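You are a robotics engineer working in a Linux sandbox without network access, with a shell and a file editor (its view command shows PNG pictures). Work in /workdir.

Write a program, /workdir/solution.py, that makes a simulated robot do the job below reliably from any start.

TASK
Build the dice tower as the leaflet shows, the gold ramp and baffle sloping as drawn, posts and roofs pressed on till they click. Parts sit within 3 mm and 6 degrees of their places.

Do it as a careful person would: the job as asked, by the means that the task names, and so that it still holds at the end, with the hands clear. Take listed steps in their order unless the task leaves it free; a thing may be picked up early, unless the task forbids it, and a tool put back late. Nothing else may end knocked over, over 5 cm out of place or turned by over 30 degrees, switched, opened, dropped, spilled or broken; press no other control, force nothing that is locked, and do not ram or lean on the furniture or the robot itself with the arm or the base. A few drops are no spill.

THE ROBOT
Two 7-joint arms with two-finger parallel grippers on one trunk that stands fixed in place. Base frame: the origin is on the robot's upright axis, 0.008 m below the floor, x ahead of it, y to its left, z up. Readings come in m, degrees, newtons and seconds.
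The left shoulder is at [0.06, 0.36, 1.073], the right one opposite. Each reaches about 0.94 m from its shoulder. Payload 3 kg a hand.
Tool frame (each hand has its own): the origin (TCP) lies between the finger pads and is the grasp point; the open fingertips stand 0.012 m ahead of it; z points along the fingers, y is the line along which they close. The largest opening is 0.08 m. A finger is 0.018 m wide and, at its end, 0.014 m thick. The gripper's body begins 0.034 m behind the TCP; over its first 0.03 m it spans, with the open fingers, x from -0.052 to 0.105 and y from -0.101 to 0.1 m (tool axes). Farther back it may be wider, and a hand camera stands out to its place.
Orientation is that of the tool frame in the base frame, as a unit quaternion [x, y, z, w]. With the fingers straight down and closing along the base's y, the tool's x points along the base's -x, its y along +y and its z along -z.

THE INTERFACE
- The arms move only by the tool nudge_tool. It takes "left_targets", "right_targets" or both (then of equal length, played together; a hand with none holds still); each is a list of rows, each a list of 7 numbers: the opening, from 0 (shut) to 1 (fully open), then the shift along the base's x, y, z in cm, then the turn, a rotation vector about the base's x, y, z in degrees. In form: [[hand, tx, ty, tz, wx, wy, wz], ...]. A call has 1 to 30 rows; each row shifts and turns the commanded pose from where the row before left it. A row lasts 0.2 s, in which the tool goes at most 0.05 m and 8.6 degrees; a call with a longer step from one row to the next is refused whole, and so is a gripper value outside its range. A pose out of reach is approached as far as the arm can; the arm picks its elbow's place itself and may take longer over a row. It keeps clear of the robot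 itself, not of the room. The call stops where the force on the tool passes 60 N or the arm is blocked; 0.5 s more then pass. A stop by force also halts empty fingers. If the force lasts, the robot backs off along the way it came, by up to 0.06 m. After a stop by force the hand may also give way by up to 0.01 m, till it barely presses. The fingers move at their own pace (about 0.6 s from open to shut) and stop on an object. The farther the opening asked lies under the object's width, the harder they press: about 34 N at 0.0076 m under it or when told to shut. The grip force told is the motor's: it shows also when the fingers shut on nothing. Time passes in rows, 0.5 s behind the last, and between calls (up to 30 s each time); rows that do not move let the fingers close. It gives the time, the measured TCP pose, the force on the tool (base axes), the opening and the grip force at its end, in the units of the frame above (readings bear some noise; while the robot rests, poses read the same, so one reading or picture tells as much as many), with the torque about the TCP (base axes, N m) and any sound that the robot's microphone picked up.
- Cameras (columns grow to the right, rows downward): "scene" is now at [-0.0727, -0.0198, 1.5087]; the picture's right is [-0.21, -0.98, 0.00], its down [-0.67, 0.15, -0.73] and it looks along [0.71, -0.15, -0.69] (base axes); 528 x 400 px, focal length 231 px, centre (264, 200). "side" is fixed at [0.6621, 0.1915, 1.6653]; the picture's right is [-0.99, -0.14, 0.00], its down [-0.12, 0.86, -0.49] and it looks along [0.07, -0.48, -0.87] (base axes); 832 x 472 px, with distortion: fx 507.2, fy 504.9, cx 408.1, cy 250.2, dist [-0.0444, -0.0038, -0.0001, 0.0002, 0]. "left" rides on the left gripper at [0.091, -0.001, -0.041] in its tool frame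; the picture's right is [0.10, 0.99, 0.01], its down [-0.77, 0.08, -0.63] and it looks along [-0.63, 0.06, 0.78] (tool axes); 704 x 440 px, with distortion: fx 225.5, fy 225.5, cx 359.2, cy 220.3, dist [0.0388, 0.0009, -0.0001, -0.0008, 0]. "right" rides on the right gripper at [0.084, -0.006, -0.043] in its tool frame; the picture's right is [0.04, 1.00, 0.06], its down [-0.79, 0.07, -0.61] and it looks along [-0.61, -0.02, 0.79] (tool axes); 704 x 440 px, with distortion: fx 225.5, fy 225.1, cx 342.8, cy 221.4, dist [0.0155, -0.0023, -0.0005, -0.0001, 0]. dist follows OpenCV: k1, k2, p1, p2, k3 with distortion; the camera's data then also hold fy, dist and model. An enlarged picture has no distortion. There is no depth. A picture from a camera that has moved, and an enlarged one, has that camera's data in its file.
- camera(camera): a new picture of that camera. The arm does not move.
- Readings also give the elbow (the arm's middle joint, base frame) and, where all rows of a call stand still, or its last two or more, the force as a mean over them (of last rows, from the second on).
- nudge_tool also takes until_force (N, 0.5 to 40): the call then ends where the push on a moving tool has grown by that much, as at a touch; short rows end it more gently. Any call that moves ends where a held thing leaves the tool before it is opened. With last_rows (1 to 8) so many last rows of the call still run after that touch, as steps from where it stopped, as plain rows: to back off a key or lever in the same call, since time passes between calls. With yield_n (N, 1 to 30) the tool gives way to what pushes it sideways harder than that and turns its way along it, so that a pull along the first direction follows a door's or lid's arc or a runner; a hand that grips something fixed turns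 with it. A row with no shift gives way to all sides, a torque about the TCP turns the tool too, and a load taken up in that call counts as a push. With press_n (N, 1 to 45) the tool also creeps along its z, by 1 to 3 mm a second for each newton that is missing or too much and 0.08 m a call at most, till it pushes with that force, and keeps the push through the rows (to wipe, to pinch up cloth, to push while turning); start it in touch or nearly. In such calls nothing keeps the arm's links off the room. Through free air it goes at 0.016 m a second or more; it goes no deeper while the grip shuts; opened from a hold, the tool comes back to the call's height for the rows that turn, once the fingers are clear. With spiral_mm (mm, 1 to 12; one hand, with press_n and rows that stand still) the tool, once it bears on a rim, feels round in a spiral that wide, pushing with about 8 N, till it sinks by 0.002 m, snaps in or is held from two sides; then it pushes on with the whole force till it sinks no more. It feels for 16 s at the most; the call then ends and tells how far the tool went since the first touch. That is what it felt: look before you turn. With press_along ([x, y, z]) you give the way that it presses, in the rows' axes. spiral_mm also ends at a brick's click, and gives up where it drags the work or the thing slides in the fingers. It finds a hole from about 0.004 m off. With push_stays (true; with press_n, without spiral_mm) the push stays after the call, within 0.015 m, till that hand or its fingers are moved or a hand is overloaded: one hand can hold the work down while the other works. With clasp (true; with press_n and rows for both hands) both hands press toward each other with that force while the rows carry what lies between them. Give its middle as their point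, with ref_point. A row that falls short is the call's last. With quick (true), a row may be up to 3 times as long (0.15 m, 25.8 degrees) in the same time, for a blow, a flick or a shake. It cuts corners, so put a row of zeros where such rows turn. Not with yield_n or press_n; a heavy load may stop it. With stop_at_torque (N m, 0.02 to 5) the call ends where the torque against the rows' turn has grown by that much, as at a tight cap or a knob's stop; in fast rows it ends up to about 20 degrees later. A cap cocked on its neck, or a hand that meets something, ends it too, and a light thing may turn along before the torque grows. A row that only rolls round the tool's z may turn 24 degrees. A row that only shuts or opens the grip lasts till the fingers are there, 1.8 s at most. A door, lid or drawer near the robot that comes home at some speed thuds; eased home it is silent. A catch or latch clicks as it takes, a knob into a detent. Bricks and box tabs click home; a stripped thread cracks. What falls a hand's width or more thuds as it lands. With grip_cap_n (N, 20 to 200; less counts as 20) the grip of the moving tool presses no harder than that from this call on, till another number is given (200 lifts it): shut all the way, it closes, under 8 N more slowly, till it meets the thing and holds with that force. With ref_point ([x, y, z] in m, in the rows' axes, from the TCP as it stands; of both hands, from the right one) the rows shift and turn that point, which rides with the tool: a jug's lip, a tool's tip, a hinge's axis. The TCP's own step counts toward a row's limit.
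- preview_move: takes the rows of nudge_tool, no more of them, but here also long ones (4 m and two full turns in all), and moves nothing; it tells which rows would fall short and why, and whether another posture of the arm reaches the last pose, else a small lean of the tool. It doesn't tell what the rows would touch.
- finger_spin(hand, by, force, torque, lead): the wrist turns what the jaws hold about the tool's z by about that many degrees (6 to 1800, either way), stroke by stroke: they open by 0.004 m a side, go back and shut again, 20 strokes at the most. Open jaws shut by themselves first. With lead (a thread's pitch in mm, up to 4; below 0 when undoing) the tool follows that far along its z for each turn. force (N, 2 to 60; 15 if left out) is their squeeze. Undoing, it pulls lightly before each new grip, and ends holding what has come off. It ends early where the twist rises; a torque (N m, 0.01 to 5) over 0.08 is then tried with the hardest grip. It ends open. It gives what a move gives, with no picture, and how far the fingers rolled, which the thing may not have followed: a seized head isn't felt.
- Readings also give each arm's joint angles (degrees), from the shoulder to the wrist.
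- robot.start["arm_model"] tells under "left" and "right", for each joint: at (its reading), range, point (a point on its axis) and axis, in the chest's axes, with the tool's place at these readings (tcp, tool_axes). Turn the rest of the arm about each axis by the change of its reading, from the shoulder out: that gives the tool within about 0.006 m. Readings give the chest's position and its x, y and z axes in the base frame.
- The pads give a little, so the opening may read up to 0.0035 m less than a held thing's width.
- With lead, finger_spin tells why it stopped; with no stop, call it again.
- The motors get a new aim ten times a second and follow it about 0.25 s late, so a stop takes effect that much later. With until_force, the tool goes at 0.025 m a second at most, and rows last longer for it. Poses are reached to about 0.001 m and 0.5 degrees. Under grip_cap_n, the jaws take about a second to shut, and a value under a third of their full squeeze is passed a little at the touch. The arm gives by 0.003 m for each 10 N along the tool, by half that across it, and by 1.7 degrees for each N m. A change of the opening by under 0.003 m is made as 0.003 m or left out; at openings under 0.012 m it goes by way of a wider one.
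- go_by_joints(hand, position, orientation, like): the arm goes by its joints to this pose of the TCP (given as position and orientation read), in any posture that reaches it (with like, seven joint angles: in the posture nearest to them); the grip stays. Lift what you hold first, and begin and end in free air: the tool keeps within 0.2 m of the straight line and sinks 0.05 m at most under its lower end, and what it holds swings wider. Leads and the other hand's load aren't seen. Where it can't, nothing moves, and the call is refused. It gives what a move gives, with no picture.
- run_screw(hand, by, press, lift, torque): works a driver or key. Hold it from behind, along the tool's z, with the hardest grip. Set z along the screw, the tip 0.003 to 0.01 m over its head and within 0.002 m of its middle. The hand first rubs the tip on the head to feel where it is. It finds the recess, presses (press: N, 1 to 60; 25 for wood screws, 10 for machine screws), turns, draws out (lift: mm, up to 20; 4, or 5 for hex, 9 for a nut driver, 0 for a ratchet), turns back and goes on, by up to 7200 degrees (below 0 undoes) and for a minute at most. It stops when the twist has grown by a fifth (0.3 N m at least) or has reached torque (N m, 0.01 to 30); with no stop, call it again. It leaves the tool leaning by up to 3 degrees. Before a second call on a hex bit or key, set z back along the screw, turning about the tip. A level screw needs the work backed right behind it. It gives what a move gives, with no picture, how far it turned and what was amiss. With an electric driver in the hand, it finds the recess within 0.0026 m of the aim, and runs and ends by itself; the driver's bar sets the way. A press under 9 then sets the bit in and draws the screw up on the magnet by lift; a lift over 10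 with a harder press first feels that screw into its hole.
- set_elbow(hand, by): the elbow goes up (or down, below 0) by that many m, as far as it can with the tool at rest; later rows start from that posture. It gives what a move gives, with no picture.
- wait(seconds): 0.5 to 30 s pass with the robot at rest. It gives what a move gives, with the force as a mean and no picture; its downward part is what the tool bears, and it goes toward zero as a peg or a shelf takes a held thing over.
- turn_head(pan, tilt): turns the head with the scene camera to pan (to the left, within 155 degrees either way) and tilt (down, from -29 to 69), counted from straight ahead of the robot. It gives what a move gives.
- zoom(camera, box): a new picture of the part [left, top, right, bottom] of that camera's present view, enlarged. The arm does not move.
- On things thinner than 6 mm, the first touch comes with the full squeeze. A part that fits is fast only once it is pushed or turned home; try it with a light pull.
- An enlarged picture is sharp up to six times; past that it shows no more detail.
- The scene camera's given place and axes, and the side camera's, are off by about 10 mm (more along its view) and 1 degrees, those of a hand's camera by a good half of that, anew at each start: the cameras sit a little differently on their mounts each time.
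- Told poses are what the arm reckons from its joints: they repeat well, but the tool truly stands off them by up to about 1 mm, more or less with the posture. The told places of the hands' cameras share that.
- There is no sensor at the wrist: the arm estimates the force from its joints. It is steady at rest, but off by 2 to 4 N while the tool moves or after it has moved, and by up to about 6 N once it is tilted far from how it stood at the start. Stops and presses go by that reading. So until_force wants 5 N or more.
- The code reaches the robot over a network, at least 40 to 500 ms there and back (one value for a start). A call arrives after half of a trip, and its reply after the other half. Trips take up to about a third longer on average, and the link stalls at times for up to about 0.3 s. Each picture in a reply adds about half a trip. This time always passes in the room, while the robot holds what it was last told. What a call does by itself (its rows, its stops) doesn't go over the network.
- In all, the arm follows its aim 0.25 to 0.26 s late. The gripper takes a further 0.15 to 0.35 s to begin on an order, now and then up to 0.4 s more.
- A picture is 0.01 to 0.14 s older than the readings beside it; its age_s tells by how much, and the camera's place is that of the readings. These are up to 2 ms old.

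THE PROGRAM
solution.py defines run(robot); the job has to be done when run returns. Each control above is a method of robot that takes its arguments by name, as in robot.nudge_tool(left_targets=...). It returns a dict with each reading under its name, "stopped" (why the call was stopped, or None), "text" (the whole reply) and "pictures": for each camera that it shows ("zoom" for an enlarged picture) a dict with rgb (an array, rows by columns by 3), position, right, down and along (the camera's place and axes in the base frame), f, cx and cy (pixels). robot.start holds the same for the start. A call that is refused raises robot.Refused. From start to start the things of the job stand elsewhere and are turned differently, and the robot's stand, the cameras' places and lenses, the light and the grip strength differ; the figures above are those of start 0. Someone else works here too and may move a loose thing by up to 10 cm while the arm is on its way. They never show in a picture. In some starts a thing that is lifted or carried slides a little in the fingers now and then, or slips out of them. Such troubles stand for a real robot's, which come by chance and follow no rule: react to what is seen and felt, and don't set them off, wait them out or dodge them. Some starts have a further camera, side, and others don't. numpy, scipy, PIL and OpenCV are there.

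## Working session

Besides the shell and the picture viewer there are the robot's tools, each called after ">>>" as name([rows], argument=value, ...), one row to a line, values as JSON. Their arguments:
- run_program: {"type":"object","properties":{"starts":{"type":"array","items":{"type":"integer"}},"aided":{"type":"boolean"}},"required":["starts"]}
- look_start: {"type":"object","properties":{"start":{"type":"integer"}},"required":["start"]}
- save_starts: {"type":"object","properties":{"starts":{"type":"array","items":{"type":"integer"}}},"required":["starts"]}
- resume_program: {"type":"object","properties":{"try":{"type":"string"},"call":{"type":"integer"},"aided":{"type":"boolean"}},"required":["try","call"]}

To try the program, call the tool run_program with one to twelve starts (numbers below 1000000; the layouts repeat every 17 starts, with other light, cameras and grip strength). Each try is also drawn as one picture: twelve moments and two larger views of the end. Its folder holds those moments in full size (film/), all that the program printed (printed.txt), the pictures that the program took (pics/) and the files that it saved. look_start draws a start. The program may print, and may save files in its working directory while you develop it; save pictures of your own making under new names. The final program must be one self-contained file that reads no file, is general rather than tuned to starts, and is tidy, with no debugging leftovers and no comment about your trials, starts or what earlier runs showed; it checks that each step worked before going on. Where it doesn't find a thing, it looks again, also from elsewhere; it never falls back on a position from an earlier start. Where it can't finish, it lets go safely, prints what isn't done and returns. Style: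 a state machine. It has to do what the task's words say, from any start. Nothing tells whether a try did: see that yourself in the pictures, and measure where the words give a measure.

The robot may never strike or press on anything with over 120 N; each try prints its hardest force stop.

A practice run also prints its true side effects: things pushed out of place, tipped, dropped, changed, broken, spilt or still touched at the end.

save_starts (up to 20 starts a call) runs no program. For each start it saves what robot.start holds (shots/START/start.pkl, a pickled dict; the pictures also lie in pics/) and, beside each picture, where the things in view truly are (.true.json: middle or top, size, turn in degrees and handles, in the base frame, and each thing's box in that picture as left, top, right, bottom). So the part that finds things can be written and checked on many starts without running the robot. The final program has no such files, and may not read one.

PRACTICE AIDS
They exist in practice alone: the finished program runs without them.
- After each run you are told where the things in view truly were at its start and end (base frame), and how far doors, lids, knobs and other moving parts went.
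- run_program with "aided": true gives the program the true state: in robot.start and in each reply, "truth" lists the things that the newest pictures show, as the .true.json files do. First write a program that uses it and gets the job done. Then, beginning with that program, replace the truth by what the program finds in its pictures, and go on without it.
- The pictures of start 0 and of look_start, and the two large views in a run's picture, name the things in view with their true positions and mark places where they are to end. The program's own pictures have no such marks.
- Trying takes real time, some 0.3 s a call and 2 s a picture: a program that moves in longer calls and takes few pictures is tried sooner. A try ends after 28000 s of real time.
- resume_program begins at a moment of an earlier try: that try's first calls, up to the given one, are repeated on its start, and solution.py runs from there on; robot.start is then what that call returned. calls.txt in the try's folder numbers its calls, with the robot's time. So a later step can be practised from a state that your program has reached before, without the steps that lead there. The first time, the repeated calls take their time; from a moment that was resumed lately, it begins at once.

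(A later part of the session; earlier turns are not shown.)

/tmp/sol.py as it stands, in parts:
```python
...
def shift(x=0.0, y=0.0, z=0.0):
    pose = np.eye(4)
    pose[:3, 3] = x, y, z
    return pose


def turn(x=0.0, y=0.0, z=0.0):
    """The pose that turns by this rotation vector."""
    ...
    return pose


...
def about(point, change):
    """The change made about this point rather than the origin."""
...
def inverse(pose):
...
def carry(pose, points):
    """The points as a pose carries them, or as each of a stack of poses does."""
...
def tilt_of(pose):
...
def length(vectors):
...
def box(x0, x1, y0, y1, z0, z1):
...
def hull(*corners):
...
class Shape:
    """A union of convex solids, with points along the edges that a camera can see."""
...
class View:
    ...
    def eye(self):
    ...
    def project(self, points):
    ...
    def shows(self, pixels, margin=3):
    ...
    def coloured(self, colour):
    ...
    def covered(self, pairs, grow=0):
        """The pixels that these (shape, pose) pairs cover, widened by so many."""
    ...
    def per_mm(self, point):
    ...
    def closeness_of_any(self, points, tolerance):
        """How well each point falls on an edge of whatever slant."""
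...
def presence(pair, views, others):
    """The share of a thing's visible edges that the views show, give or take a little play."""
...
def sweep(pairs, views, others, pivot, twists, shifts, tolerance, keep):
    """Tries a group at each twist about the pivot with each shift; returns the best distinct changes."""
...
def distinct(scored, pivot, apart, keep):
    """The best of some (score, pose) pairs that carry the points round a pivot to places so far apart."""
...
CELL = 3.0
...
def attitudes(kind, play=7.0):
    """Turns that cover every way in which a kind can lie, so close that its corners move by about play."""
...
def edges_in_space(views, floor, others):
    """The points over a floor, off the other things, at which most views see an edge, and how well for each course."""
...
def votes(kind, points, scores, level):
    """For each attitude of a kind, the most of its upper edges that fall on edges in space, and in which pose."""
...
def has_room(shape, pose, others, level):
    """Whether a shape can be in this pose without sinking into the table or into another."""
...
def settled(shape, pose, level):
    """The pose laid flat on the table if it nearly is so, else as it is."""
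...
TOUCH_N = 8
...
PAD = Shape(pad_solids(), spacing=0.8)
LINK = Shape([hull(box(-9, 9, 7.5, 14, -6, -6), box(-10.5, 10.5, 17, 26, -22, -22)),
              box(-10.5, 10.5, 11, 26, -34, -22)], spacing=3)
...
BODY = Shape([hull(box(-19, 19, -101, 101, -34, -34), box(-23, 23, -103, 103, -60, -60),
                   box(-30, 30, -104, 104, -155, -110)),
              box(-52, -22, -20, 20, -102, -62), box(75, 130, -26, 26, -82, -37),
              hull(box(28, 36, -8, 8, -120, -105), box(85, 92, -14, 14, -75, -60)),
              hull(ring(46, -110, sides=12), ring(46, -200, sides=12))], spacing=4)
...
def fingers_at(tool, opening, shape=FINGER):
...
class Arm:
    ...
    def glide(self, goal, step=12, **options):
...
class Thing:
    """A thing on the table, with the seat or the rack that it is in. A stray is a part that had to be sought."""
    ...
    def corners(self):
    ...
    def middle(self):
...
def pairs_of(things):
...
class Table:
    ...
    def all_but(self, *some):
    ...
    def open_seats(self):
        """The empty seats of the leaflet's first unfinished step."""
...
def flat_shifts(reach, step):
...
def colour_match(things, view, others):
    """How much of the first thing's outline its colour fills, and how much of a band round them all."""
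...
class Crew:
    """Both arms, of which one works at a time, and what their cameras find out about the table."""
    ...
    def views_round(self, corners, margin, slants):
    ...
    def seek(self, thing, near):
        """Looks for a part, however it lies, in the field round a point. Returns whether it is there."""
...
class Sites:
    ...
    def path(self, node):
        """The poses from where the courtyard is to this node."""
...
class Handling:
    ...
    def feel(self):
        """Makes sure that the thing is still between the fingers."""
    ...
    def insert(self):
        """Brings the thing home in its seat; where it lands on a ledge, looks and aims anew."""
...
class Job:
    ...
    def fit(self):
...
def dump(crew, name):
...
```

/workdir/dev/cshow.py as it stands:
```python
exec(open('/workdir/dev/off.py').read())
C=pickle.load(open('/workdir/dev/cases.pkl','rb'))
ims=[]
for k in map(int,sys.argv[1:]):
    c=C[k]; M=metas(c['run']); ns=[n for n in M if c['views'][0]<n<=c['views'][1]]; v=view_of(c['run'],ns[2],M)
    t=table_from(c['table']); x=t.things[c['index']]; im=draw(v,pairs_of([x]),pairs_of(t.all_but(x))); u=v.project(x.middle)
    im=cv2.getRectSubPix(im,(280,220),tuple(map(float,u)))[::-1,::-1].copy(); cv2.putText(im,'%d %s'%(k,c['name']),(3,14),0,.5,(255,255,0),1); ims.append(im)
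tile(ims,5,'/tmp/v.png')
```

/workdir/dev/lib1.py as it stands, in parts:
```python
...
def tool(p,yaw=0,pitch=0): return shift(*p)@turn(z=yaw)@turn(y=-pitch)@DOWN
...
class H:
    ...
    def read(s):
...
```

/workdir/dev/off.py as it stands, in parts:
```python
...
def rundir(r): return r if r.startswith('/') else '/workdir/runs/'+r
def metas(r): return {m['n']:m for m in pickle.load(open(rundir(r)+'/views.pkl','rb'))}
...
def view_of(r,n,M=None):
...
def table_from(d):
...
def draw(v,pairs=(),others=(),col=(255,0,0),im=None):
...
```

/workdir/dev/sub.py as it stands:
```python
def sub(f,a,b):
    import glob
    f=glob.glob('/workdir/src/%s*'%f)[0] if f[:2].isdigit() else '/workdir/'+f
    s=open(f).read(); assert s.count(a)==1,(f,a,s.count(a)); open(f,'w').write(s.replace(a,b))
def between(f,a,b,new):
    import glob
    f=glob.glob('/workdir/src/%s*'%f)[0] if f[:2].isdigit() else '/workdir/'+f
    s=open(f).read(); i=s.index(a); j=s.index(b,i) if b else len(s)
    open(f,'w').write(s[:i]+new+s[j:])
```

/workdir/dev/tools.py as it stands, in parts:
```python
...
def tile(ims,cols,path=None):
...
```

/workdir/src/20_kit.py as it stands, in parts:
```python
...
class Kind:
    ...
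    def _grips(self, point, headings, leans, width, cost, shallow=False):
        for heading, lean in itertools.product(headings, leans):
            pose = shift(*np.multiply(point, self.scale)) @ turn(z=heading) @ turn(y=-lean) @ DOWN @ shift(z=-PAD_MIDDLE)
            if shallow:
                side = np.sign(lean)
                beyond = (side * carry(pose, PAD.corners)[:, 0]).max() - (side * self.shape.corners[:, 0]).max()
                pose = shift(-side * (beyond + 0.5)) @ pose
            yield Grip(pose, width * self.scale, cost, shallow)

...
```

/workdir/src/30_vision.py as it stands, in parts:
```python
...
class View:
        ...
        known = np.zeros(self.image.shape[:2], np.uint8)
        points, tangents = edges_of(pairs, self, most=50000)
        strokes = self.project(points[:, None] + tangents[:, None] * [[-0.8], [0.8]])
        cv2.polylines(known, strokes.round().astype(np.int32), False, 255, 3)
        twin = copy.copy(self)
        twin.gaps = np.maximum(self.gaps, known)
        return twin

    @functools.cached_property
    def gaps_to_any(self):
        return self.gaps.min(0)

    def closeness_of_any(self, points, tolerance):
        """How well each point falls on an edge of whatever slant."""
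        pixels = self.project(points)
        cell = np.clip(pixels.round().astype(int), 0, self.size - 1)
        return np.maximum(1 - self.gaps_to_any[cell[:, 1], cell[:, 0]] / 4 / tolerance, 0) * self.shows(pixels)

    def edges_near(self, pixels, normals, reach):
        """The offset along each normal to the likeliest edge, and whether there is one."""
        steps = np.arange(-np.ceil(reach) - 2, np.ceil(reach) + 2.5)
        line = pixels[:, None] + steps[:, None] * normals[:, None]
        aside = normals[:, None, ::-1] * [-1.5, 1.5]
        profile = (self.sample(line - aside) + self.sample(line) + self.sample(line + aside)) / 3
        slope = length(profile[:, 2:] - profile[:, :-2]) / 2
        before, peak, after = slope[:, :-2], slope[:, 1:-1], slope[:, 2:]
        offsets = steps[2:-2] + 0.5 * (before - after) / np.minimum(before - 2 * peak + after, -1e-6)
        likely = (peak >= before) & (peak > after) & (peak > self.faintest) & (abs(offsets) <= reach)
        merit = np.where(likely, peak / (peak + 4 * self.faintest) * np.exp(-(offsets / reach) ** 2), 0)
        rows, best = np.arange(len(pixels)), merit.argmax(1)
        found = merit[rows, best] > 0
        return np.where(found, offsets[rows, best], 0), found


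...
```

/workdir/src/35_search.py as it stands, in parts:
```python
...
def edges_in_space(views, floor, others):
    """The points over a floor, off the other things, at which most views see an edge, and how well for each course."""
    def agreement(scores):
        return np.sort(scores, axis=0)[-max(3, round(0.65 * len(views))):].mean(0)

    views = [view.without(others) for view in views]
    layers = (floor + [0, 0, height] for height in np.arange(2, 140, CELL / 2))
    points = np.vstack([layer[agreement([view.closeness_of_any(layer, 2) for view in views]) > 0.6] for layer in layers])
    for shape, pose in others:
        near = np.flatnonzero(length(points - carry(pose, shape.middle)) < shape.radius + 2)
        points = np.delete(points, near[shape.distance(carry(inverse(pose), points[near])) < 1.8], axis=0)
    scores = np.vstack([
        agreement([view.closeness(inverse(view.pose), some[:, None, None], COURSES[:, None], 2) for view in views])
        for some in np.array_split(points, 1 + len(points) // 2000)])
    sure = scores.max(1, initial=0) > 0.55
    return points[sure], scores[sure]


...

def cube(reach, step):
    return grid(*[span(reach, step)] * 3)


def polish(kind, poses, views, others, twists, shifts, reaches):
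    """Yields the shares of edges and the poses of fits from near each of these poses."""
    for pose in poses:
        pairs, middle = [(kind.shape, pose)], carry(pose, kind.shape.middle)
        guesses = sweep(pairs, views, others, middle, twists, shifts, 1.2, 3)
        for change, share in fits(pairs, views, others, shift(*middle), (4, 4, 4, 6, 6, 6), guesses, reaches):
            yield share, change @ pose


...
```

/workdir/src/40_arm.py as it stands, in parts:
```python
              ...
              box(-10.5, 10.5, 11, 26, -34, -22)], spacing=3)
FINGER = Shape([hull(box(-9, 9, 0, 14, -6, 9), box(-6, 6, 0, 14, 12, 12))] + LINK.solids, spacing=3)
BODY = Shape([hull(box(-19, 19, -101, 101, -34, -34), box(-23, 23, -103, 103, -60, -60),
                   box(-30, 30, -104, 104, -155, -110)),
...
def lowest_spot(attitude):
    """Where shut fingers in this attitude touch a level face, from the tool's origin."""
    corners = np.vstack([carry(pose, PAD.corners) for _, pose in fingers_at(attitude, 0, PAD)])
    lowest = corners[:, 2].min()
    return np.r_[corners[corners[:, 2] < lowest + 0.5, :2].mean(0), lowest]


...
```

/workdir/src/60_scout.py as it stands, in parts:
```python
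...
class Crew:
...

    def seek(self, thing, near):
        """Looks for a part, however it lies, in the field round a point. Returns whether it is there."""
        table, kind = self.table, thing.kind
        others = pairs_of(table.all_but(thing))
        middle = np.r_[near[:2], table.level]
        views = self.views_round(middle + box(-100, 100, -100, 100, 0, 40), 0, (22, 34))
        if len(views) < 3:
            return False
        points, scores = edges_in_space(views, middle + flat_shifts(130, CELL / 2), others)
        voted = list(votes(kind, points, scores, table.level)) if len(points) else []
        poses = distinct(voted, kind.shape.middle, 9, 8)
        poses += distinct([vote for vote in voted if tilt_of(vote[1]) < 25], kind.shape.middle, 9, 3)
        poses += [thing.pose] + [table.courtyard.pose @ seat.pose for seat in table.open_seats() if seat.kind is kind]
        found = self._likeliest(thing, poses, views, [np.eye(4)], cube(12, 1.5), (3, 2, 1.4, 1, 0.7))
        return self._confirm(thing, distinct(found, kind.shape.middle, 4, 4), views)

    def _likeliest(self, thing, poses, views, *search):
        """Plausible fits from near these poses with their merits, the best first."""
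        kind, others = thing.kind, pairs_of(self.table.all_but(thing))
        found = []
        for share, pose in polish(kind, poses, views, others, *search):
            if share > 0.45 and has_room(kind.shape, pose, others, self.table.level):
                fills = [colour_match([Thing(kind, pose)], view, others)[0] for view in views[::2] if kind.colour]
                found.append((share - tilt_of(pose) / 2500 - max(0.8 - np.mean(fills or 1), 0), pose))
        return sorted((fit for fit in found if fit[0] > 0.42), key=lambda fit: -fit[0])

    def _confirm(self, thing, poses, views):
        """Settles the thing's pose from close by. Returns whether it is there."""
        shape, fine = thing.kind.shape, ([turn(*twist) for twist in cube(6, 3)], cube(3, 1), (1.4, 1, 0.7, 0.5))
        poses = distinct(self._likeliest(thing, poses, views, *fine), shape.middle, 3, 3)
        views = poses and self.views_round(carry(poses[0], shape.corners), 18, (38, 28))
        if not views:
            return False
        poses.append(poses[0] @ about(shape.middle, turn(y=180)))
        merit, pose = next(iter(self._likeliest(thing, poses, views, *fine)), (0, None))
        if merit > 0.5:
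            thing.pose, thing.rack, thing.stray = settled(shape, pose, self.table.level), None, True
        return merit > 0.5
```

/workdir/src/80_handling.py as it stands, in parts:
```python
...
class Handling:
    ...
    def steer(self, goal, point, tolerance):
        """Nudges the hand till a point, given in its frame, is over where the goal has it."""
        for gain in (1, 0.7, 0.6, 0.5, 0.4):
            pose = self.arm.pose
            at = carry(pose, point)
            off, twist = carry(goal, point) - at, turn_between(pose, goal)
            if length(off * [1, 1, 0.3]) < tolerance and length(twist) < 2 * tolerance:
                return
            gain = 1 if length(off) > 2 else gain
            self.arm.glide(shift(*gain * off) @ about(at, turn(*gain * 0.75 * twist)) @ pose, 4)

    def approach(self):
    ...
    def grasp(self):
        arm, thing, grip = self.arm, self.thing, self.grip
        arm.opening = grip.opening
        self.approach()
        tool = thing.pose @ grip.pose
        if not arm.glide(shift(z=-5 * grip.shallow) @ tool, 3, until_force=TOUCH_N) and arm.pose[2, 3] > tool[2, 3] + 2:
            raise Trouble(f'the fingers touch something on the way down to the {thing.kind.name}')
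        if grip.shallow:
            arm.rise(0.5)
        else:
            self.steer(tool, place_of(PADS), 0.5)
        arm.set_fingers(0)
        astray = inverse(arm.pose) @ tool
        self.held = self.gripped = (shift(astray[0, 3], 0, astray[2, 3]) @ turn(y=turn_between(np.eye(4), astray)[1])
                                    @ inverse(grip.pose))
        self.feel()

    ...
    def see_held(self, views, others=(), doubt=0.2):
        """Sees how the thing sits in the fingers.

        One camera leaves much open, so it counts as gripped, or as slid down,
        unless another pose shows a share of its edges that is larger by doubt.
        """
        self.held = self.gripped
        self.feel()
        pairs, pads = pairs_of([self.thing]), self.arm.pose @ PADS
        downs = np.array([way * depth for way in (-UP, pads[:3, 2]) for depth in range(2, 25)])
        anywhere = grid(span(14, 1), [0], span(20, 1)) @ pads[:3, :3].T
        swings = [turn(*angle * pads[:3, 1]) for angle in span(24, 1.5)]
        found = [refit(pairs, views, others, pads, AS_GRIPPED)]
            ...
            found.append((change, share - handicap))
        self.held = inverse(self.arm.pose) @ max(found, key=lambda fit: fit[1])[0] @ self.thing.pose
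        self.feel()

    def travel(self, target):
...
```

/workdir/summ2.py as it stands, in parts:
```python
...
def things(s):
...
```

```bash
cd /workdir && python3 - <<'E'
exec(open('dev/off.py').read())
ims=[]
for r,ns in (('021_start23',(258,270,274)),('021_start30',(580,582,538))):
    M=metas(r); ks=sorted(M)
    for n in ns:
        n=min(ks,key=lambda k:abs(k-n)); v=view_of(r,n,M); t=table_from(M[n]['table'])
        ims.append(cv2.resize(draw(v,pairs_of(t.things) if '30' in r else ()),None,fx=.8,fy=.8,interpolation=cv2.INTER_AREA))
tile(ims,3,'/tmp/v.png')
E
```

```text
(no output)
```

View /tmp/v.png

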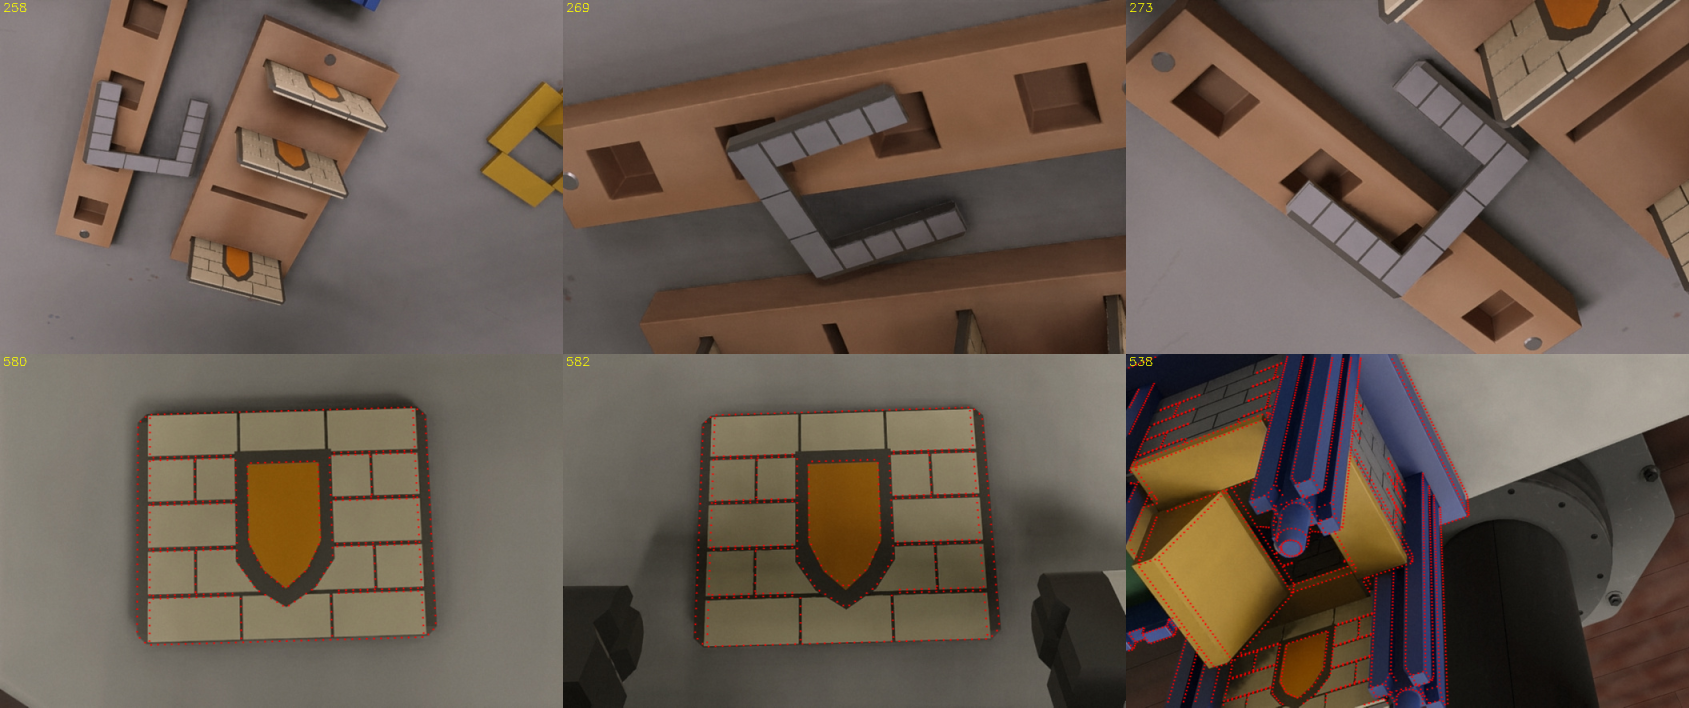

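```bash
cd /workdir && python3 dev/tr.py 021_start30 495 510; echo; python3 dev/tr.py 021_start30 578 586 j; python3 dev/tr.py 021_start30 658 662 j; echo; python3 dev/tr.py 021_start31 193 209; python3 - <<'E'
exec(open('/workdir/dev/off.py').read())
r='021_start30'; M=metas(r); t=table_from(M[582]['table']); print(t.level)
T=pickle.load(open(rundir(r)+'/trace.pkl','rb'))
for n in (498,584,661):
    rr=T[n][3]; P=shift(*1000*np.array(rr['right_position'])); P[:3,:3]=Rotation.from_quat(rr['right_orientation']).as_matrix()
    print(n,'pad',min(carry(p,PAD.corners)[:,2].min() for _,p in fingers_at(P,71))-t.level,'link',min(carry(p,LINK.corners)[:,2].min() for _,p in fingers_at(P,71))-t.level,'body',[round(carry(P,s)[:,2].min()-t.level,1) for s in BODY.solids],P[:3,2],P[:3,0])
E
```

```text
495 r 12 0.89 [ 0. -0.7 -136.9 0.1 -0. -0. ] -> [ 656.9 -382.7 773.6] [0.9, 0.6, 0.4] 70.9 1355.6
497 r 3 0.89 [ 0.2 -0.9 -8.5 0. 0. -0.2] -> [ 657.4 -383.3 764.7] [3.2, 0.0, 0.7] 70.9 1358.1
498 r 5 0.89 [ -0.3 -0.3 -12.5 0.1 -0. -0.2] -> [ 656.9 -383.5 758.4] [2.4, -0.6, 0.0] 70.9 1360.1 long as the tool got
499 r 1 0.89 [ 0. 0. 0.5 -0. -0. -0. ] -> [ 657. -383.3 758.4] [2.3, -0.6, 0.1] 70.9 1361.3
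500 r 3 0.0 [0. 0. 0. 0. 0. 0.] -> [ 656.7 -384.2 758.9] [2.6, 0.0, -0.5] 60.4 1363.2
501 r 5 0.0 [ 0. 0. 20. -0. 0. 0.] -> [ 656.7 -384.5 779.1] [0.1, -0.8, -0.6] 60.4 1365.2
502 r 19 0.0 [-57.6 6.8 132.6 -0.3 0.1 70.5] -> [ 598.1 -376.9 911.9] [1.7, 1.0, -0.1] 60.4 1370.0
504 r 12 0.0 [ 1. -0.8 -135.4 0.1 -0.3 0.1] -> [ 599.3 -378.3 776. ] [1.2, 0.7, -0.2] 60.4 1377.9
505 r 1 0.0 [-0.2 0.6 -2.5 0.1 0.1 0.1] -> [ 599.7 -377.1 773.7] [1.9, 1.0, 0.1] 60.4 1379.0
506 r 1 0.0 [-0.4 -0.4 -0.1 0.1 0.1 0. ] -> [ 599.3 -377.6 773.5] [2.1, 0.3, 0.1] 60.4 1380.2
507 r 11 0.0 [ 0. 0. -22. 0. -0. -0.] -> [ 599.8 -377.7 758.9] [2.0, -0.2, -0.4] 60.4 1383.1 long as the tool got
508 r 3 0.89 [0. 0. 0. 0. 0. 0.] -> [ 599.8 -377.7 758.9] [1.8, -0.5, 0.0] 70.6 1384.9
509 r 3 0.89 [ 0. 0. 12. 0. 0. -0.] -> [ 599. -377.4 770.3] [1.3, 1.7, -0.6] 70.6 1386.5
510 r 12 0.89 [ 0. 0. 139.1 0. 0. -0. ] -> [ 598.7 -378.3 909.3] [1.8, -0.1, -0.3] 70.6 1389.8

578 r 30 0.89 [-264.7 -114.2 -79.2 73.1 -10.1 -139.9] -> [ 566.4 -396.3 915.8] [3.1, -0.6, -0.3] 70.6 1655.7 [90.5, -41.6, -97.0, 152.6, 31.3, -14.9, 95.4]
579 r 2 0.89 [ 0. 0. -3.5 0. 0. 0. ] -> [ 566.6 -396.1 912.3] [3.1, -0.7, -0.6] 70.6 1657.1 [91.2, -42.1, -97.8, 152.5, 31.1, -15.3, 95.1]
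581 r 12 0.89 [ 0.1 -0.1 -138.3 0.4 0.3 0.1] -> [ 566.3 -395.8 773.6] [1.9, 0.8, -0.3] 70.6 1661.5 [104.8, -66.1, -119.9, 145.3, 18.2, -28.8, 86.2]
583 r 2 0.89 [ 0. -0.3 -7.4 -0.3 0.1 0.1] -> [ 566.5 -396.5 766.7] [2.5, -0.7, 0.3] 70.6 1663.8 [105.6, -66.8, -120.8, 144.7, 18.0, -29.4, 85.7]
584 r 5 0.89 [ -0.2 0.4 -13.2 0.2 -0.2 0.2] -> [ 566.4 -396.1 761.2] [3.9, 1.0, -0.1] 70.6 1665.7 [105.7, -67.9, -121.3, 144.2, 17.6, -29.6, 85.2] long as the tool got
585 r 3 0.89 [ 0. 0. 12. -0. 0. -0.] -> [ 567.3 -396.5 773. ] [2.2, -0.4, -0.1] 70.6 1667.3 [105.2, -65.9, -119.9, 145.1, 19.0, -28.9, 85.7]
586 r 12 0.89 [ 0. 0. 137.5 -0. 0. -0. ] -> [ 566.6 -395.8 911.4] [1.6, -0.2, 0.0] 70.6 1670.7 [91.4, -42.1, -97.7, 152.2, 32.7, -15.0, 94.1]
658 r 2 0.89 [ 0.4 -1. -7.7 -0.1 0. 0.1] -> [ 567.3 -396.9 766.1] [0.6, -1.1, -0.9] 70.6 1945.5 [105.4, -67.0, -120.9, 144.6, 17.3, -29.2, 86.1]
659 r 1 0.89 [-0.4 0.5 0. -0. 0. 0.1] -> [ 567.3 -396.8 766.1] [0.7, -1.2, -0.9] 70.6 1946.7 [105.4, -67.0, -120.9, 144.6, 17.3, -29.2, 86.1]
660 r 1 0.89 [-0.4 0.4 0. -0. 0. 0.1] -> [ 567. -395.5 766.3] [1.8, -0.7, 0.1] 70.6 1948.0 [105.4, -66.9, -121.0, 144.6, 17.2, -28.8, 85.8]
661 r 5 0.89 [ -0.3 -0.7 -12.8 -0. 0.1 -0.3] -> [ 566.8 -396. 761.3] [2.6, 1.0, 0.8] 70.6 1949.7 [105.6, -67.7, -121.5, 144.2, 16.9, -29.0, 85.4] long as the tool got
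662 r 3 0.89 [ 0. 0. 12. 0. -0. 0.] -> [ 566.2 -395.5 773.1] [3.2, 0.5, -1.0] 70.6 1951.2 [105.2, -65.6, -120.0, 145.2, 18.8, -28.6, 86.4]

193 r 1 0.33 [ 0.4 0.3 -0.1 -0.1 0. 0. ] -> [ 835.9 -103.9 841.8] [0.4, 0.0, 1.0] 26.2 512.9
194 r 3 0.0 [0. 0. 0. 0. 0. 0.] -> [ 835.7 -103.1 841.8] [0.4, 0.1, 0.4] 17.2 514.9
195 r 5 0.0 [ 0. 0.1 20. -0. -0. 0. ] -> [ 835.8 -103.5 861.5] [0.5, 0.9, -1.2] 16.7 516.8
196 r 24 0.0 [-211.3 -96.9 131.6 3.2 2.4 84.9] -> [ 624.4 -201. 993.2] [-0.7, 0.0, -0.1] 15.8 522.5
199 r 14 0.0 [ 0.3 1.1 -110.7 0.1 -0.2 0.2] -> [ 624. -199.7 883. ] [-1.0, -0.1, 0.5] 15.8 528.5
202 r 7 0.0 [ 1. 0.3 -27.3 0.1 0.2 0.1] -> [ 625.8 -199.9 865.6] [-4.6, -0.4, 21.2] 15.8 533.2
203 r 3 0.0 [-0.5 0.5 -9.9 0.1 -0.4 -0.2] -> [ 625.3 -199.1 864.9] [-10.4, -1.4, 40.3] 15.8 534.8
204 r 3 0.0 [-0.2 -0.4 -9.2 -0. -0. -0.1] -> [ 627.9 -200. 864.7] [-4.1, -1.8, 5.2] 15.8 536.5 now the measured one
205 r 3 0.0 [-3.5 0.8 -9. 0.4 1.1 0. ] -> [ 627.6 -200. 864.6] [-1.0, -2.8, 20.9] 15.8 538.1
206 r 3 0.0 [-3.2 0.6 -8.9 0.1 1.1 0.1] -> [ 627.5 -199.9 864.5] [2.7, -2.7, 37.0] 15.8 539.6
207 r 14 0.0 [ 0. 0. -27. 0. -0. -0.] -> [ 628.3 -200.3 864.5] [-3.9, -0.7, 5.7] 15.8 541.2 long as the tool got
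208 r 3 0.33 [0. 0. 0. 0. 0. 0.] -> [ 628.2 -200.3 864.4] [-1.4, -0.1, 0.0] 26.7 543.8
209 r 3 0.33 [ 0. 0. 12. 0. -0. -0.] -> [ 627.9 -200.2 876.1] [-0.8, -1.2, -1.1] 26.7 545.3
745.2905739448955
498 pad 1.60942605510445 link 19.10942605510445 body [np.float64(47.1), np.float64(75.1), np.float64(50.1), np.float64(73.1), np.float64(123.1)] [ 0.  0. -1.] [-0.76  0.65  0.  ]
584 pad 3.3958385484405653 link 13.791955817514577 body [np.float64(26.6), np.float64(23.1), np.float64(95.0), np.float64(110.0), np.float64(61.4)] [ 0.61  0.35 -0.71] [0.61 0.36 0.71]
661 pad 3.463075773197488 link 13.80605068874354 body [np.float64(26.4), np.float64(22.9), np.float64(95.2), np.float64(109.9), np.float64(61.0)] [ 0.61  0.36 -0.71] [0.61 0.36 0.71]
```

```bash
cd /workdir && python3 dev/cshow.py 48 0 70 15 23 75 61 13 16 76 32 63 72 73 31; cat dev/t_site.py; python3 - <<'E'
exec(open('/workdir/dev/off.py').read())
C=pickle.load(open('/workdir/dev/cases.pkl','rb'))
print(C[0].keys())
for k,c in enumerate(C):
    t=table_from(c['table']); x=t.things[c['index']]
    print('%d:%s%s t%.0f h%.0f'%(k,c['name'][:2],'' if c['ok'] else '?',tilt_of(x.pose),x.middle[2]-t.level),end=' | ')
E
```

```text
exec(open('/workdir/dev/off.py').read())
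arms=fake_arms()
def play(t,verbose=True):
    out=[]
    for _ in range(28):
        if not t.open_seats(): break
        m=next((m for m in Planner(arms,t).proposals() if m.arm),None)
        if m is None: out.append('STUCK'); break
        out.append(say(m)+('' if m.seat else '>drag%s'%(place_of(m.goal)-place_of(m.thing.pose))[:2].round() if not m.grip.width else '>aside%d'%tilt_of(m.goal)))
        m.thing.rack=None
        if m.seat: t.put_in(m.thing,m.seat)
        else:
            m.thing.pose=m.goal
            if 1<tilt_of(m.goal)<45:
                ax=m.goal[:3,2]; p=about(m.thing.middle,turn(*unit(np.cross(ax,UP))*tilt_of(m.goal)))@m.goal; m.thing.pose=settled(m.thing.kind.shape,shift(z=t.level-p[2,3])@p,t.level)
    return out
if __name__=='__main__':
  for n in map(int,sys.argv[1:]):
    t=layout(n); P=Planner(arms,t); t0=time.time(); S=Sites(P); path=S.best_path(); t1=time.time()
    Image.fromarray(topmap(t,[(p,(255,170,170)) for p in path[::3]]+[(path[-1],(200,0,0))],.5,str(n))).save('/tmp/site%02d.png'%n)
    pre=[]
    for x in S.in_the_way(path):
        m=P.route(x,keep_free=[(q,80) for p in path for q in carry(p, grid([-90, -45, 0], [0], [0]))]); pre.append(say(m)); x.pose=m.goal if m.arm else x.pose
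    p=path
    while len(p)>1:
        m,c=P.tow(p); pre.append('tow%d/%.0f'%(c,m.cost))
        if not c: break
        p=p[c:]; t.put_courtyard(p[0])
    print(n,'path',len(path),*pre,'|',*play(t),'%.0fs %.0fs'%(t1-t0,time.time()-t1),flush=True)
dict_keys(['name', 'index', 'ok', 'views', 'table', 'side', 'site', 'truth', 'run'])
0:pl t90 h6 | 1:pl t67 h27 | 2:po? t0 h217 | 3:ra t0 h18 | 4:ro t0 h19 | 5:po t79 h37 | 6:po t78 h31 | 7:wi t13 h33 | 8:cr t43 h41 | 9:pl t13 h33 | 10:pl t3 h27 | 11:po t90 h23 | 12:ro t90 h12 | 13:ro t116 h8 | 14:po t90 h23 | 15:po t100 h16 | 16:wi t100 h10 | 17:ga t90 h16 | 18:cr t0 h9 | 19:ba t0 h14 | 20:wi t90 h2 | 21:po t90 h8 | 22:po t90 h8 | 23:po t90 h24 | 24:pl t67 h24 | 25:pl t17 h31 | 26:cr t0 h9 | 27:ba t0 h14 | 28:pl? t0 h182 | 29:wi? t0 h183 | 30:po t90 h8 | 31:ra? t0 h151 | 32:ro? t0 h151 | 33:po t75 h33 | 34:po t90 h24 | 35:wi t90 h2 | 36:wi t90 h2 | 37:cr t8 h18 | 38:ba t0 h14 | 39:pl t90 h2 | 40:wi t11 h34 | 41:po t90 h9 | 42:ra t0 h16 | 43:po t90 h25 | 44:po? t0 h223 | 45:wi t5 h29 | 46:pl t16 h36 | 47:cr t0 h9 | 48:ba t13 h25 | 49:wi t66 h26 | 50:wi t90 h2 | 51:po t90 h9 | 52:ra t0 h15 | 53:ro? t0 h174 | 54:po t0 h61 | 55:po t90 h10 | 56:pl t2 h28 | 57:cr t0 h9 | 58:ba t0 h14 | 59:ga t74 h40 | 60:po t100 h18 | 61:ra t130 h25 | 62:ro t0 h19 | 63:ro? t0 h152 | 64:po t90 h9 | 65:po t90 h9 | 66:pl t90 h2 | 67:cr t0 h9 | 68:ba? t0 h169 | 69:wi t92 h18 | 70:pl t92 h36 | 71:po t90 h8 | 72:ro? t0 h170 | 73:ro? t0 h139 | 74:po t90 h23 | 75:po t90 h8 | 76:wi t91 h35 | 77:ga t90 h2 | 78:cr t0 h9 | 79:ba t0 h14 | 
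```

View /tmp/v.png

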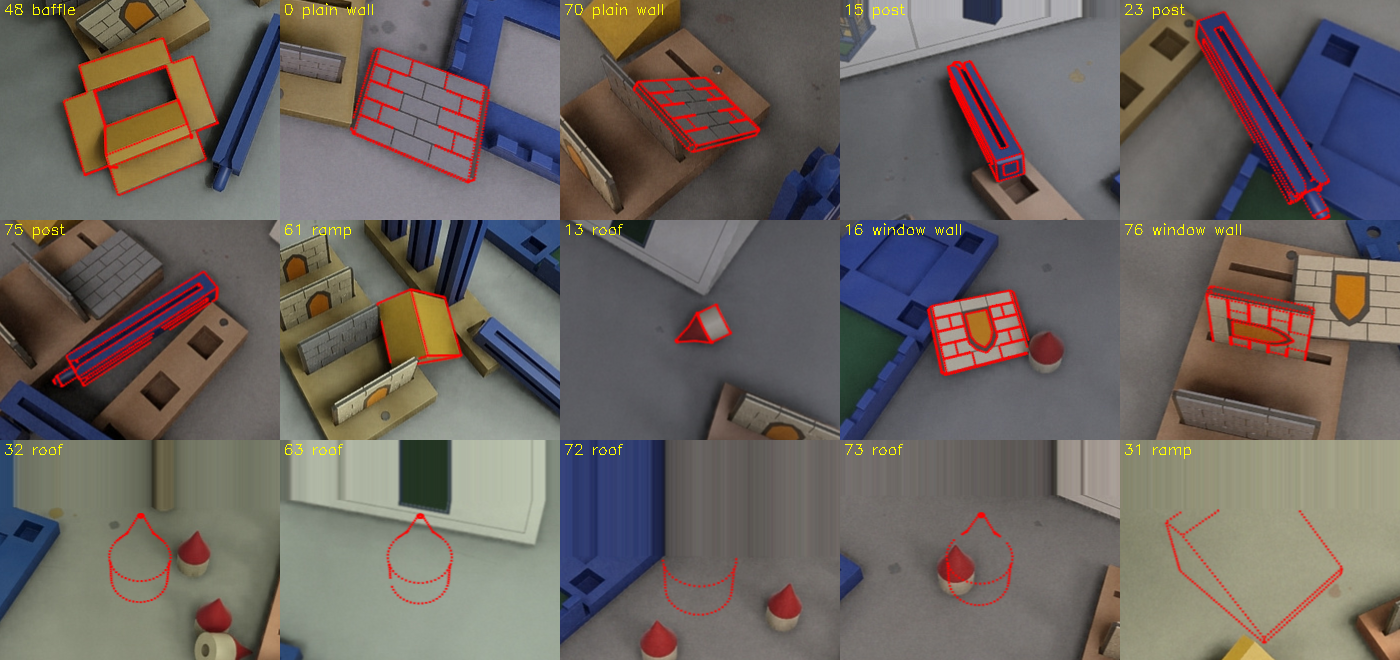

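```bash
cd /workdir && python3 - <<'E'
import sys; sys.path.insert(0,'dev')
from sub import *
# fingertips touch with square corners
sub('40',"""FINGER = Shape([hull(box(-9, 9, 0, 14, -6, 9), box(-6, 6, 0, 14, 12, 12))] + LINK.solids, spacing=3)
""","""TIP = box(-8.75, 8.75, 0, 14, -6, 12)
FINGER = Shape([TIP] + LINK.solids, spacing=3)
""")
sub('40',"""    corners = np.vstack([carry(pose, PAD.corners) for _, pose in fingers_at(attitude, 0, PAD)])
""","""    corners = np.vstack([carry(pose, TIP) for _, pose in fingers_at(attitude, 0)])
""")
sub('20',"""carry(pose, PAD.corners)[:, 0]).max() - (side * self.shape.corners[:, 0]).max()
                pose = shift(-side * (beyond + 0.5)) @ pose""","""carry(pose, TIP)[:, 0]).max() - (side * self.shape.corners[:, 0]).max()
                pose = shift(-side * (beyond + 0.5)) @ pose""")
sub('80',"""        if not arm.glide(shift(z=-5 * grip.shallow) @ tool, 3, until_force=TOUCH_N) and arm.pose[2, 3] > tool[2, 3] + 2:
""","""        if not arm.glide(shift(z=-5 * grip.shallow) @ tool, 3, until_force=TOUCH_N) and arm.pose[2, 3] > tool[2, 3] + 3:
""")
# a clear slide becomes the new baseline
sub('80',"""        self.held = inverse(self.arm.pose) @ max(found, key=lambda fit: fit[1])[0] @ self.thing.pose
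        self.feel()
""","""        change, share = max(found, key=lambda fit: fit[1])
        self.held = inverse(self.arm.pose) @ change @ self.thing.pose
        if share > found[0][1] + 0.1:
            self.gripped = self.held
        self.feel()
""")
sub('80',"""        \"\"\"Nudges the hand till a point, given in its frame, is over where the goal has it.\"\"\"""","""        \"\"\"Nudges the hand till a point, given in its frame, is over where the goal has it, or till it touches.\"\"\"""")
sub('80',"""            self.arm.glide(shift(*gain * off) @ about(at, turn(*gain * 0.75 * twist)) @ pose, 4)
""","""            if not self.arm.glide(shift(*gain * off) @ about(at, turn(*gain * 0.75 * twist)) @ pose, 4,
                                  until_force=2 * TOUCH_N):
                return
""")
# search
sub('35',"""def cube(reach, step):""","""def coloured_spot(views, colour, floor, others):
    \"\"\"The point over a floor that the most views see in a colour, where no other thing accounts for that.\"\"\"
    points = np.vstack([floor + [0, 0, height] for height in np.arange(CELL, 140, CELL)])
    tally = np.zeros(len(points))
    for view in views:
        mask = view.coloured(colour) & ~view.covered(others, 3)
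        share = cv2.GaussianBlur(mask.astype(np.float32), (0, 0), 4 * view.per_mm(floor.mean(0)))
        tally += view.lookup(share, points)
    return points[tally.argmax()]


def cube(reach, step):""")
between('30',"    @functools.cached_property\n    def gaps_to_any","    def edges_near",'''    @functools.cached_property
    def nearness(self):
        """For each pixel, how well it falls on an edge of whatever slant."""
        return np.maximum(1 - self.gaps.min(0) / 8, 0)

    def lookup(self, layer, points):
        """What a layer of pixels holds where these points appear; zero outside the picture."""
        pixels = self.project(points)
        cell = np.clip(pixels.round().astype(int), 0, self.size - 1)
        return layer[cell[:, 1], cell[:, 0]] * self.shows(pixels)

''')
sub('35',"view.closeness_of_any(layer, 2)","view.lookup(view.nearness, layer)")
between('60',"    def seek(self, thing, near):",None,'''    def seek(self, thing, near):
        """Looks for a part, however it lies, in the field round a point. Returns whether it is there."""
        table, kind = self.table, thing.kind
        middle = np.r_[near[:2], table.level]
        views = self.views_round(middle + box(-100, 100, -100, 100, 0, 40), 0, (22, 34))
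        if len(views) < 3:
            return False
        poses = self._guesses(thing, views, middle + flat_shifts(130, CELL / 2))
        poses += [thing.pose] + [table.courtyard.pose @ seat.pose for seat in table.open_seats() if seat.kind is kind]
        found = self._likeliest(thing, poses, views, [np.eye(4)], cube(12, 1.5), (3, 2, 1.4, 1, 0.7))
        found = self._likeliest(thing, distinct(found, kind.shape.middle, 4, 5), views, *FINE_SEARCH)
        for _ in range(2):
            places = np.reshape([carry(pose, kind.shape.middle) for _, pose in found], (-1, 3))
            here = length(places - places[:1]) < 30
            if found and self._confirm(thing, distinct(itertools.compress(found, here), kind.shape.middle, 3, 3)):
                return True
            found = list(itertools.compress(found, ~here))
        return False

    def _guesses(self, thing, views, floor):
        """Rough poses of a part over a floor: by its colour for a roof, which has few edges, else by those."""
        table, kind = self.table, thing.kind
        others = pairs_of(table.all_but(thing))
        if kind is table.kit.roof:
            spot = coloured_spot(views, kind.colour, floor[::3], [pair for pair in others if pair[0] is kind.shape])
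            pose = shift(*spot - kind.painted.solids[0].mean(0))
            return [change @ pose for change in
                    sweep([(kind.shape, pose)], views, others, spot, attitudes(kind, 5), cube(6, 1.5), 1.5, 10)]
        points, scores = edges_in_space(views, floor, others)
        voted = list(votes(kind, points, scores, table.level)) if len(points) else []
        upright = [vote for vote in voted if tilt_of(vote[1]) < 25]
        return distinct(voted, kind.shape.middle, 9, 8) + distinct(upright, kind.shape.middle, 9, 3)

    def _likeliest(self, thing, poses, views, *search):
        """Plausible fits from near these poses with their merits, the best first."""
        kind, others = thing.kind, pairs_of(self.table.all_but(thing))
        found = []
        for share, pose in polish(kind, poses, views, others, *search):
            if share > 0.35 and has_room(kind.shape, pose, others, self.table.level):
                each = np.mean([presence((kind.shape, pose), [view], others) for view in views])
                fills = [colour_match([Thing(kind, pose)], view, others)[0] for view in views[::2] if kind.colour]
                merit = (share + each) / 2 - tilt_of(pose) / 2500 - max(0.8 - np.mean(fills or 1), 0)
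                found.append((merit, pose))
                DBG[id(pose)] = share, each, np.mean(fills or 1)
        return sorted((fit for fit in found if fit[0] > 0.42), key=lambda fit: -fit[0])

    def _confirm(self, thing, poses):
        """Settles the thing's pose from close by. Returns whether it is there."""
        shape = thing.kind.shape
        views = self.views_round(carry(poses[0], shape.corners), 18, (38, 28))
        poses.append(poses[0] @ about(shape.middle, turn(y=180)))
        merit, pose = next(iter(self._likeliest(thing, poses, views, *FINE_SEARCH)), (0, None))
        if merit > 0.5:
            thing.pose, thing.rack, thing.stray = settled(shape, pose, self.table.level), None, True
        return merit > 0.5
DBG = {}
''')
sub('35',"""def polish(kind""","""FINE_SEARCH = [turn(*twist) for twist in cube(6, 3)], cube(3, 1), (1.4, 1, 0.7, 0.5)


def polish(kind""")
E
cat > dev/t_seek.py <<'E'
exec(open('/workdir/dev/off.py').read())
C=pickle.load(open('/workdir/dev/cases.pkl','rb'))
args=sys.argv[1:]; neg=args[0]=='neg'
if neg: args=args[1:]
ks=[k for k in range(len(C)) if k%2==int(args[1])] if args[0]=='half' else list(map(int,args))
_lk=Crew._likeliest
for k in ks:
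    c=C[k]; M=metas(c['run']); ns=[n for n in M if c['views'][0]<n<=c['views'][1]]
    t=table_from(M[ns[0]]['table']); x=t.things[c['index']]; was=table_from(c['table']).things[c['index']]
    if neg:
        if not c['ok']: continue
        t.things.append(was)
    f=[M[n]['f'] for n in ns]; cut=next((i for i in range(3,len(ns)) if f[i]>1.25*max(f[:i]) or i==6),len(ns))
    far=[view_of(c['run'],n,M) for n in ns[:cut]]; close=[view_of(c['run'],n,M) for n in ns[cut:]]
    crew=Crew.__new__(Crew); crew.table=t; notes=[]
    def vr(corners,margin,slants):
        if margin and close and all(v.shows(v.project(corners)).all() for v in close): notes.append('C'); return close
        if margin: notes.append('F')
        return far
    def lk(s,thing,*a):
        r=_lk(s,thing,*a); notes.append('%.2f(%.2f %.2f %.1f)'%(r[0][0],*DBG[id(r[0][1])]) if r else '-'); return r
    Crew._likeliest=lk; crew.views_round=vr; t0=time.time()
    ok=crew.seek(x,x.middle)
    print(k,c['name'][:2],int(c['ok']),int(ok),*notes[1:],'d%.0f t%.0f/%.0f h%.0f'%(length(x.middle-was.middle),tilt_of(x.pose),tilt_of(was.pose),x.middle[2]-t.level) if ok else '','%.0fs'%(time.time()-t0),flush=True)
    if ok and not neg: pickle.dump(x.pose,open('/tmp/seek%d.pkl'%k,'wb'))
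E
(python3 dev/t_seek.py 32 63 72 73 31 53 4 12 > /tmp/a.txt 2>&1 & python3 dev/t_seek.py 13 62 2 28 29 44 68 > /tmp/b.txt 2>&1; wait; cat /tmp/a.txt /tmp/b.txt)
```

```text
32 ro 0 0 -  19s
63 ro 0 0 -  33s
72 ro 0 0 -  30s
73 ro 0 0 -  31s
31 ra 0 1 0.90(0.87 0.92 1.0) C 0.69(0.48 0.90 1.0) d135 t0/0 h17 61s
53 ro 0 0 -  13s
4 ro 1 1 0.79(0.79 0.79 0.8) C 0.84(0.83 0.84 0.9) d0 t0/0 h19 43s
12 ro 1 1 0.70(0.92 0.92 0.6) C 0.71(0.93 0.92 0.6) d0 t90/90 h12 43s
13 ro 1 1 0.72(0.94 0.94 0.6) C 0.60(0.83 0.88 0.6) d0 t116/116 h8 45s
62 ro 1 1 0.78(0.76 0.81 0.8) C 0.77(0.72 0.82 0.9) d0 t0/0 h19 71s
2 po 0 0 -  15s
28 pl 0 0 -  18s
29 wi 0 0 -  14s
44 po 0 0 -  18s
68 ba 0 1 0.54(0.55 0.58 0.8) C 0.52(0.49 0.61 0.8) d162 t22/0 h27 49s
```

```bash
cd /workdir && python3 - <<'E'
exec(open('/workdir/dev/off.py').read())
C=pickle.load(open('/workdir/dev/cases.pkl','rb'))
ims=[]
for k in (32,63,72,73,53):
    c=C[k]; M=metas(c['run']); ns=[n for n in M if c['views'][0]<n<=c['views'][1]][:6]
    t=table_from(M[ns[0]]['table']); x=t.things[c['index']]; V=[view_of(c['run'],n,M) for n in ns]
    others=pairs_of(t.all_but(x)); floor=np.r_[x.middle[:2],t.level]+flat_shifts(130,1.5)
    s=coloured_spot(V,'red',floor[::3],[p for p in others if p[0] is x.kind.shape]); print(k,len(V),s-floor.mean(0))
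    crew=Crew.__new__(Crew); crew.table=t; g=crew._guesses(x,V,floor)
    r=sorted(polish(x.kind,g,V,others,[np.eye(4)], cube(12, 1.5), (3, 2, 1.4, 1, 0.7)),key=lambda f:-f[0])
    print([(round(a,2),round(tilt_of(p)),has_room(x.kind.shape,p,others,t.level)) for a,p in r[:4]],[np.round(colour_match([Thing(x.kind,r[0][1])],v,others)[0],2) for v in V])
    for v in V[::2][:3]:
        im=draw(v,[(x.kind.shape,r[0][1])],others,(0,255,0)); cv2.circle(im,tuple(v.project(s).round().astype(int).tolist()),4,(0,255,255),1); ims.append(cv2.resize(im,None,fx=.6,fy=.6,interpolation=cv2.INTER_AREA))
tile(ims,3,'/tmp/v.png')
E
```

```text
32 6 [ 40.5 -90.   21. ]
[(0.67, 35, np.False_), (0.58, 22, np.False_), (0.58, 28, np.False_), (0.53, 32, np.False_)] [np.float64(0.0), np.float64(0.0), np.float64(0.0), np.float64(0.0), np.float64(0.0), np.float64(0.0)]
63 6 [-42. -51.   9.]
[(0.86, 116, True), (0.86, 116, True), (0.86, 116, True), (0.86, 116, True)] [np.float64(0.0), np.float64(0.13), np.float64(0.43), np.float64(0.49), np.float64(0.25), np.float64(0.1)]
72 6 [-36.  63.   9.]
[(0.94, 116, True), (0.94, 116, True), (0.94, 116, True), (0.94, 116, True)] [np.float64(0.4), np.float64(0.5), np.float64(0.32), np.float64(0.03), np.float64(0.0), np.float64(0.06)]
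73 6 [-28.5  39.    9. ]
[(0.92, 116, True), (0.92, 116, True), (0.92, 116, True), (0.92, 116, True)] [np.float64(0.41), np.float64(0.59), np.float64(0.48), np.float64(0.13), np.float64(0.0), np.float64(0.07)]
53 6 [-103.5   90.   138. ]
[(0.27, 161, True), (0.27, 161, True), (0.27, 161, True), (0.26, 95, True)] [np.float64(0.0), np.float64(0.0), np.float64(0.0), np.float64(0.0), np.float64(0.0), np.float64(0.22)]
```

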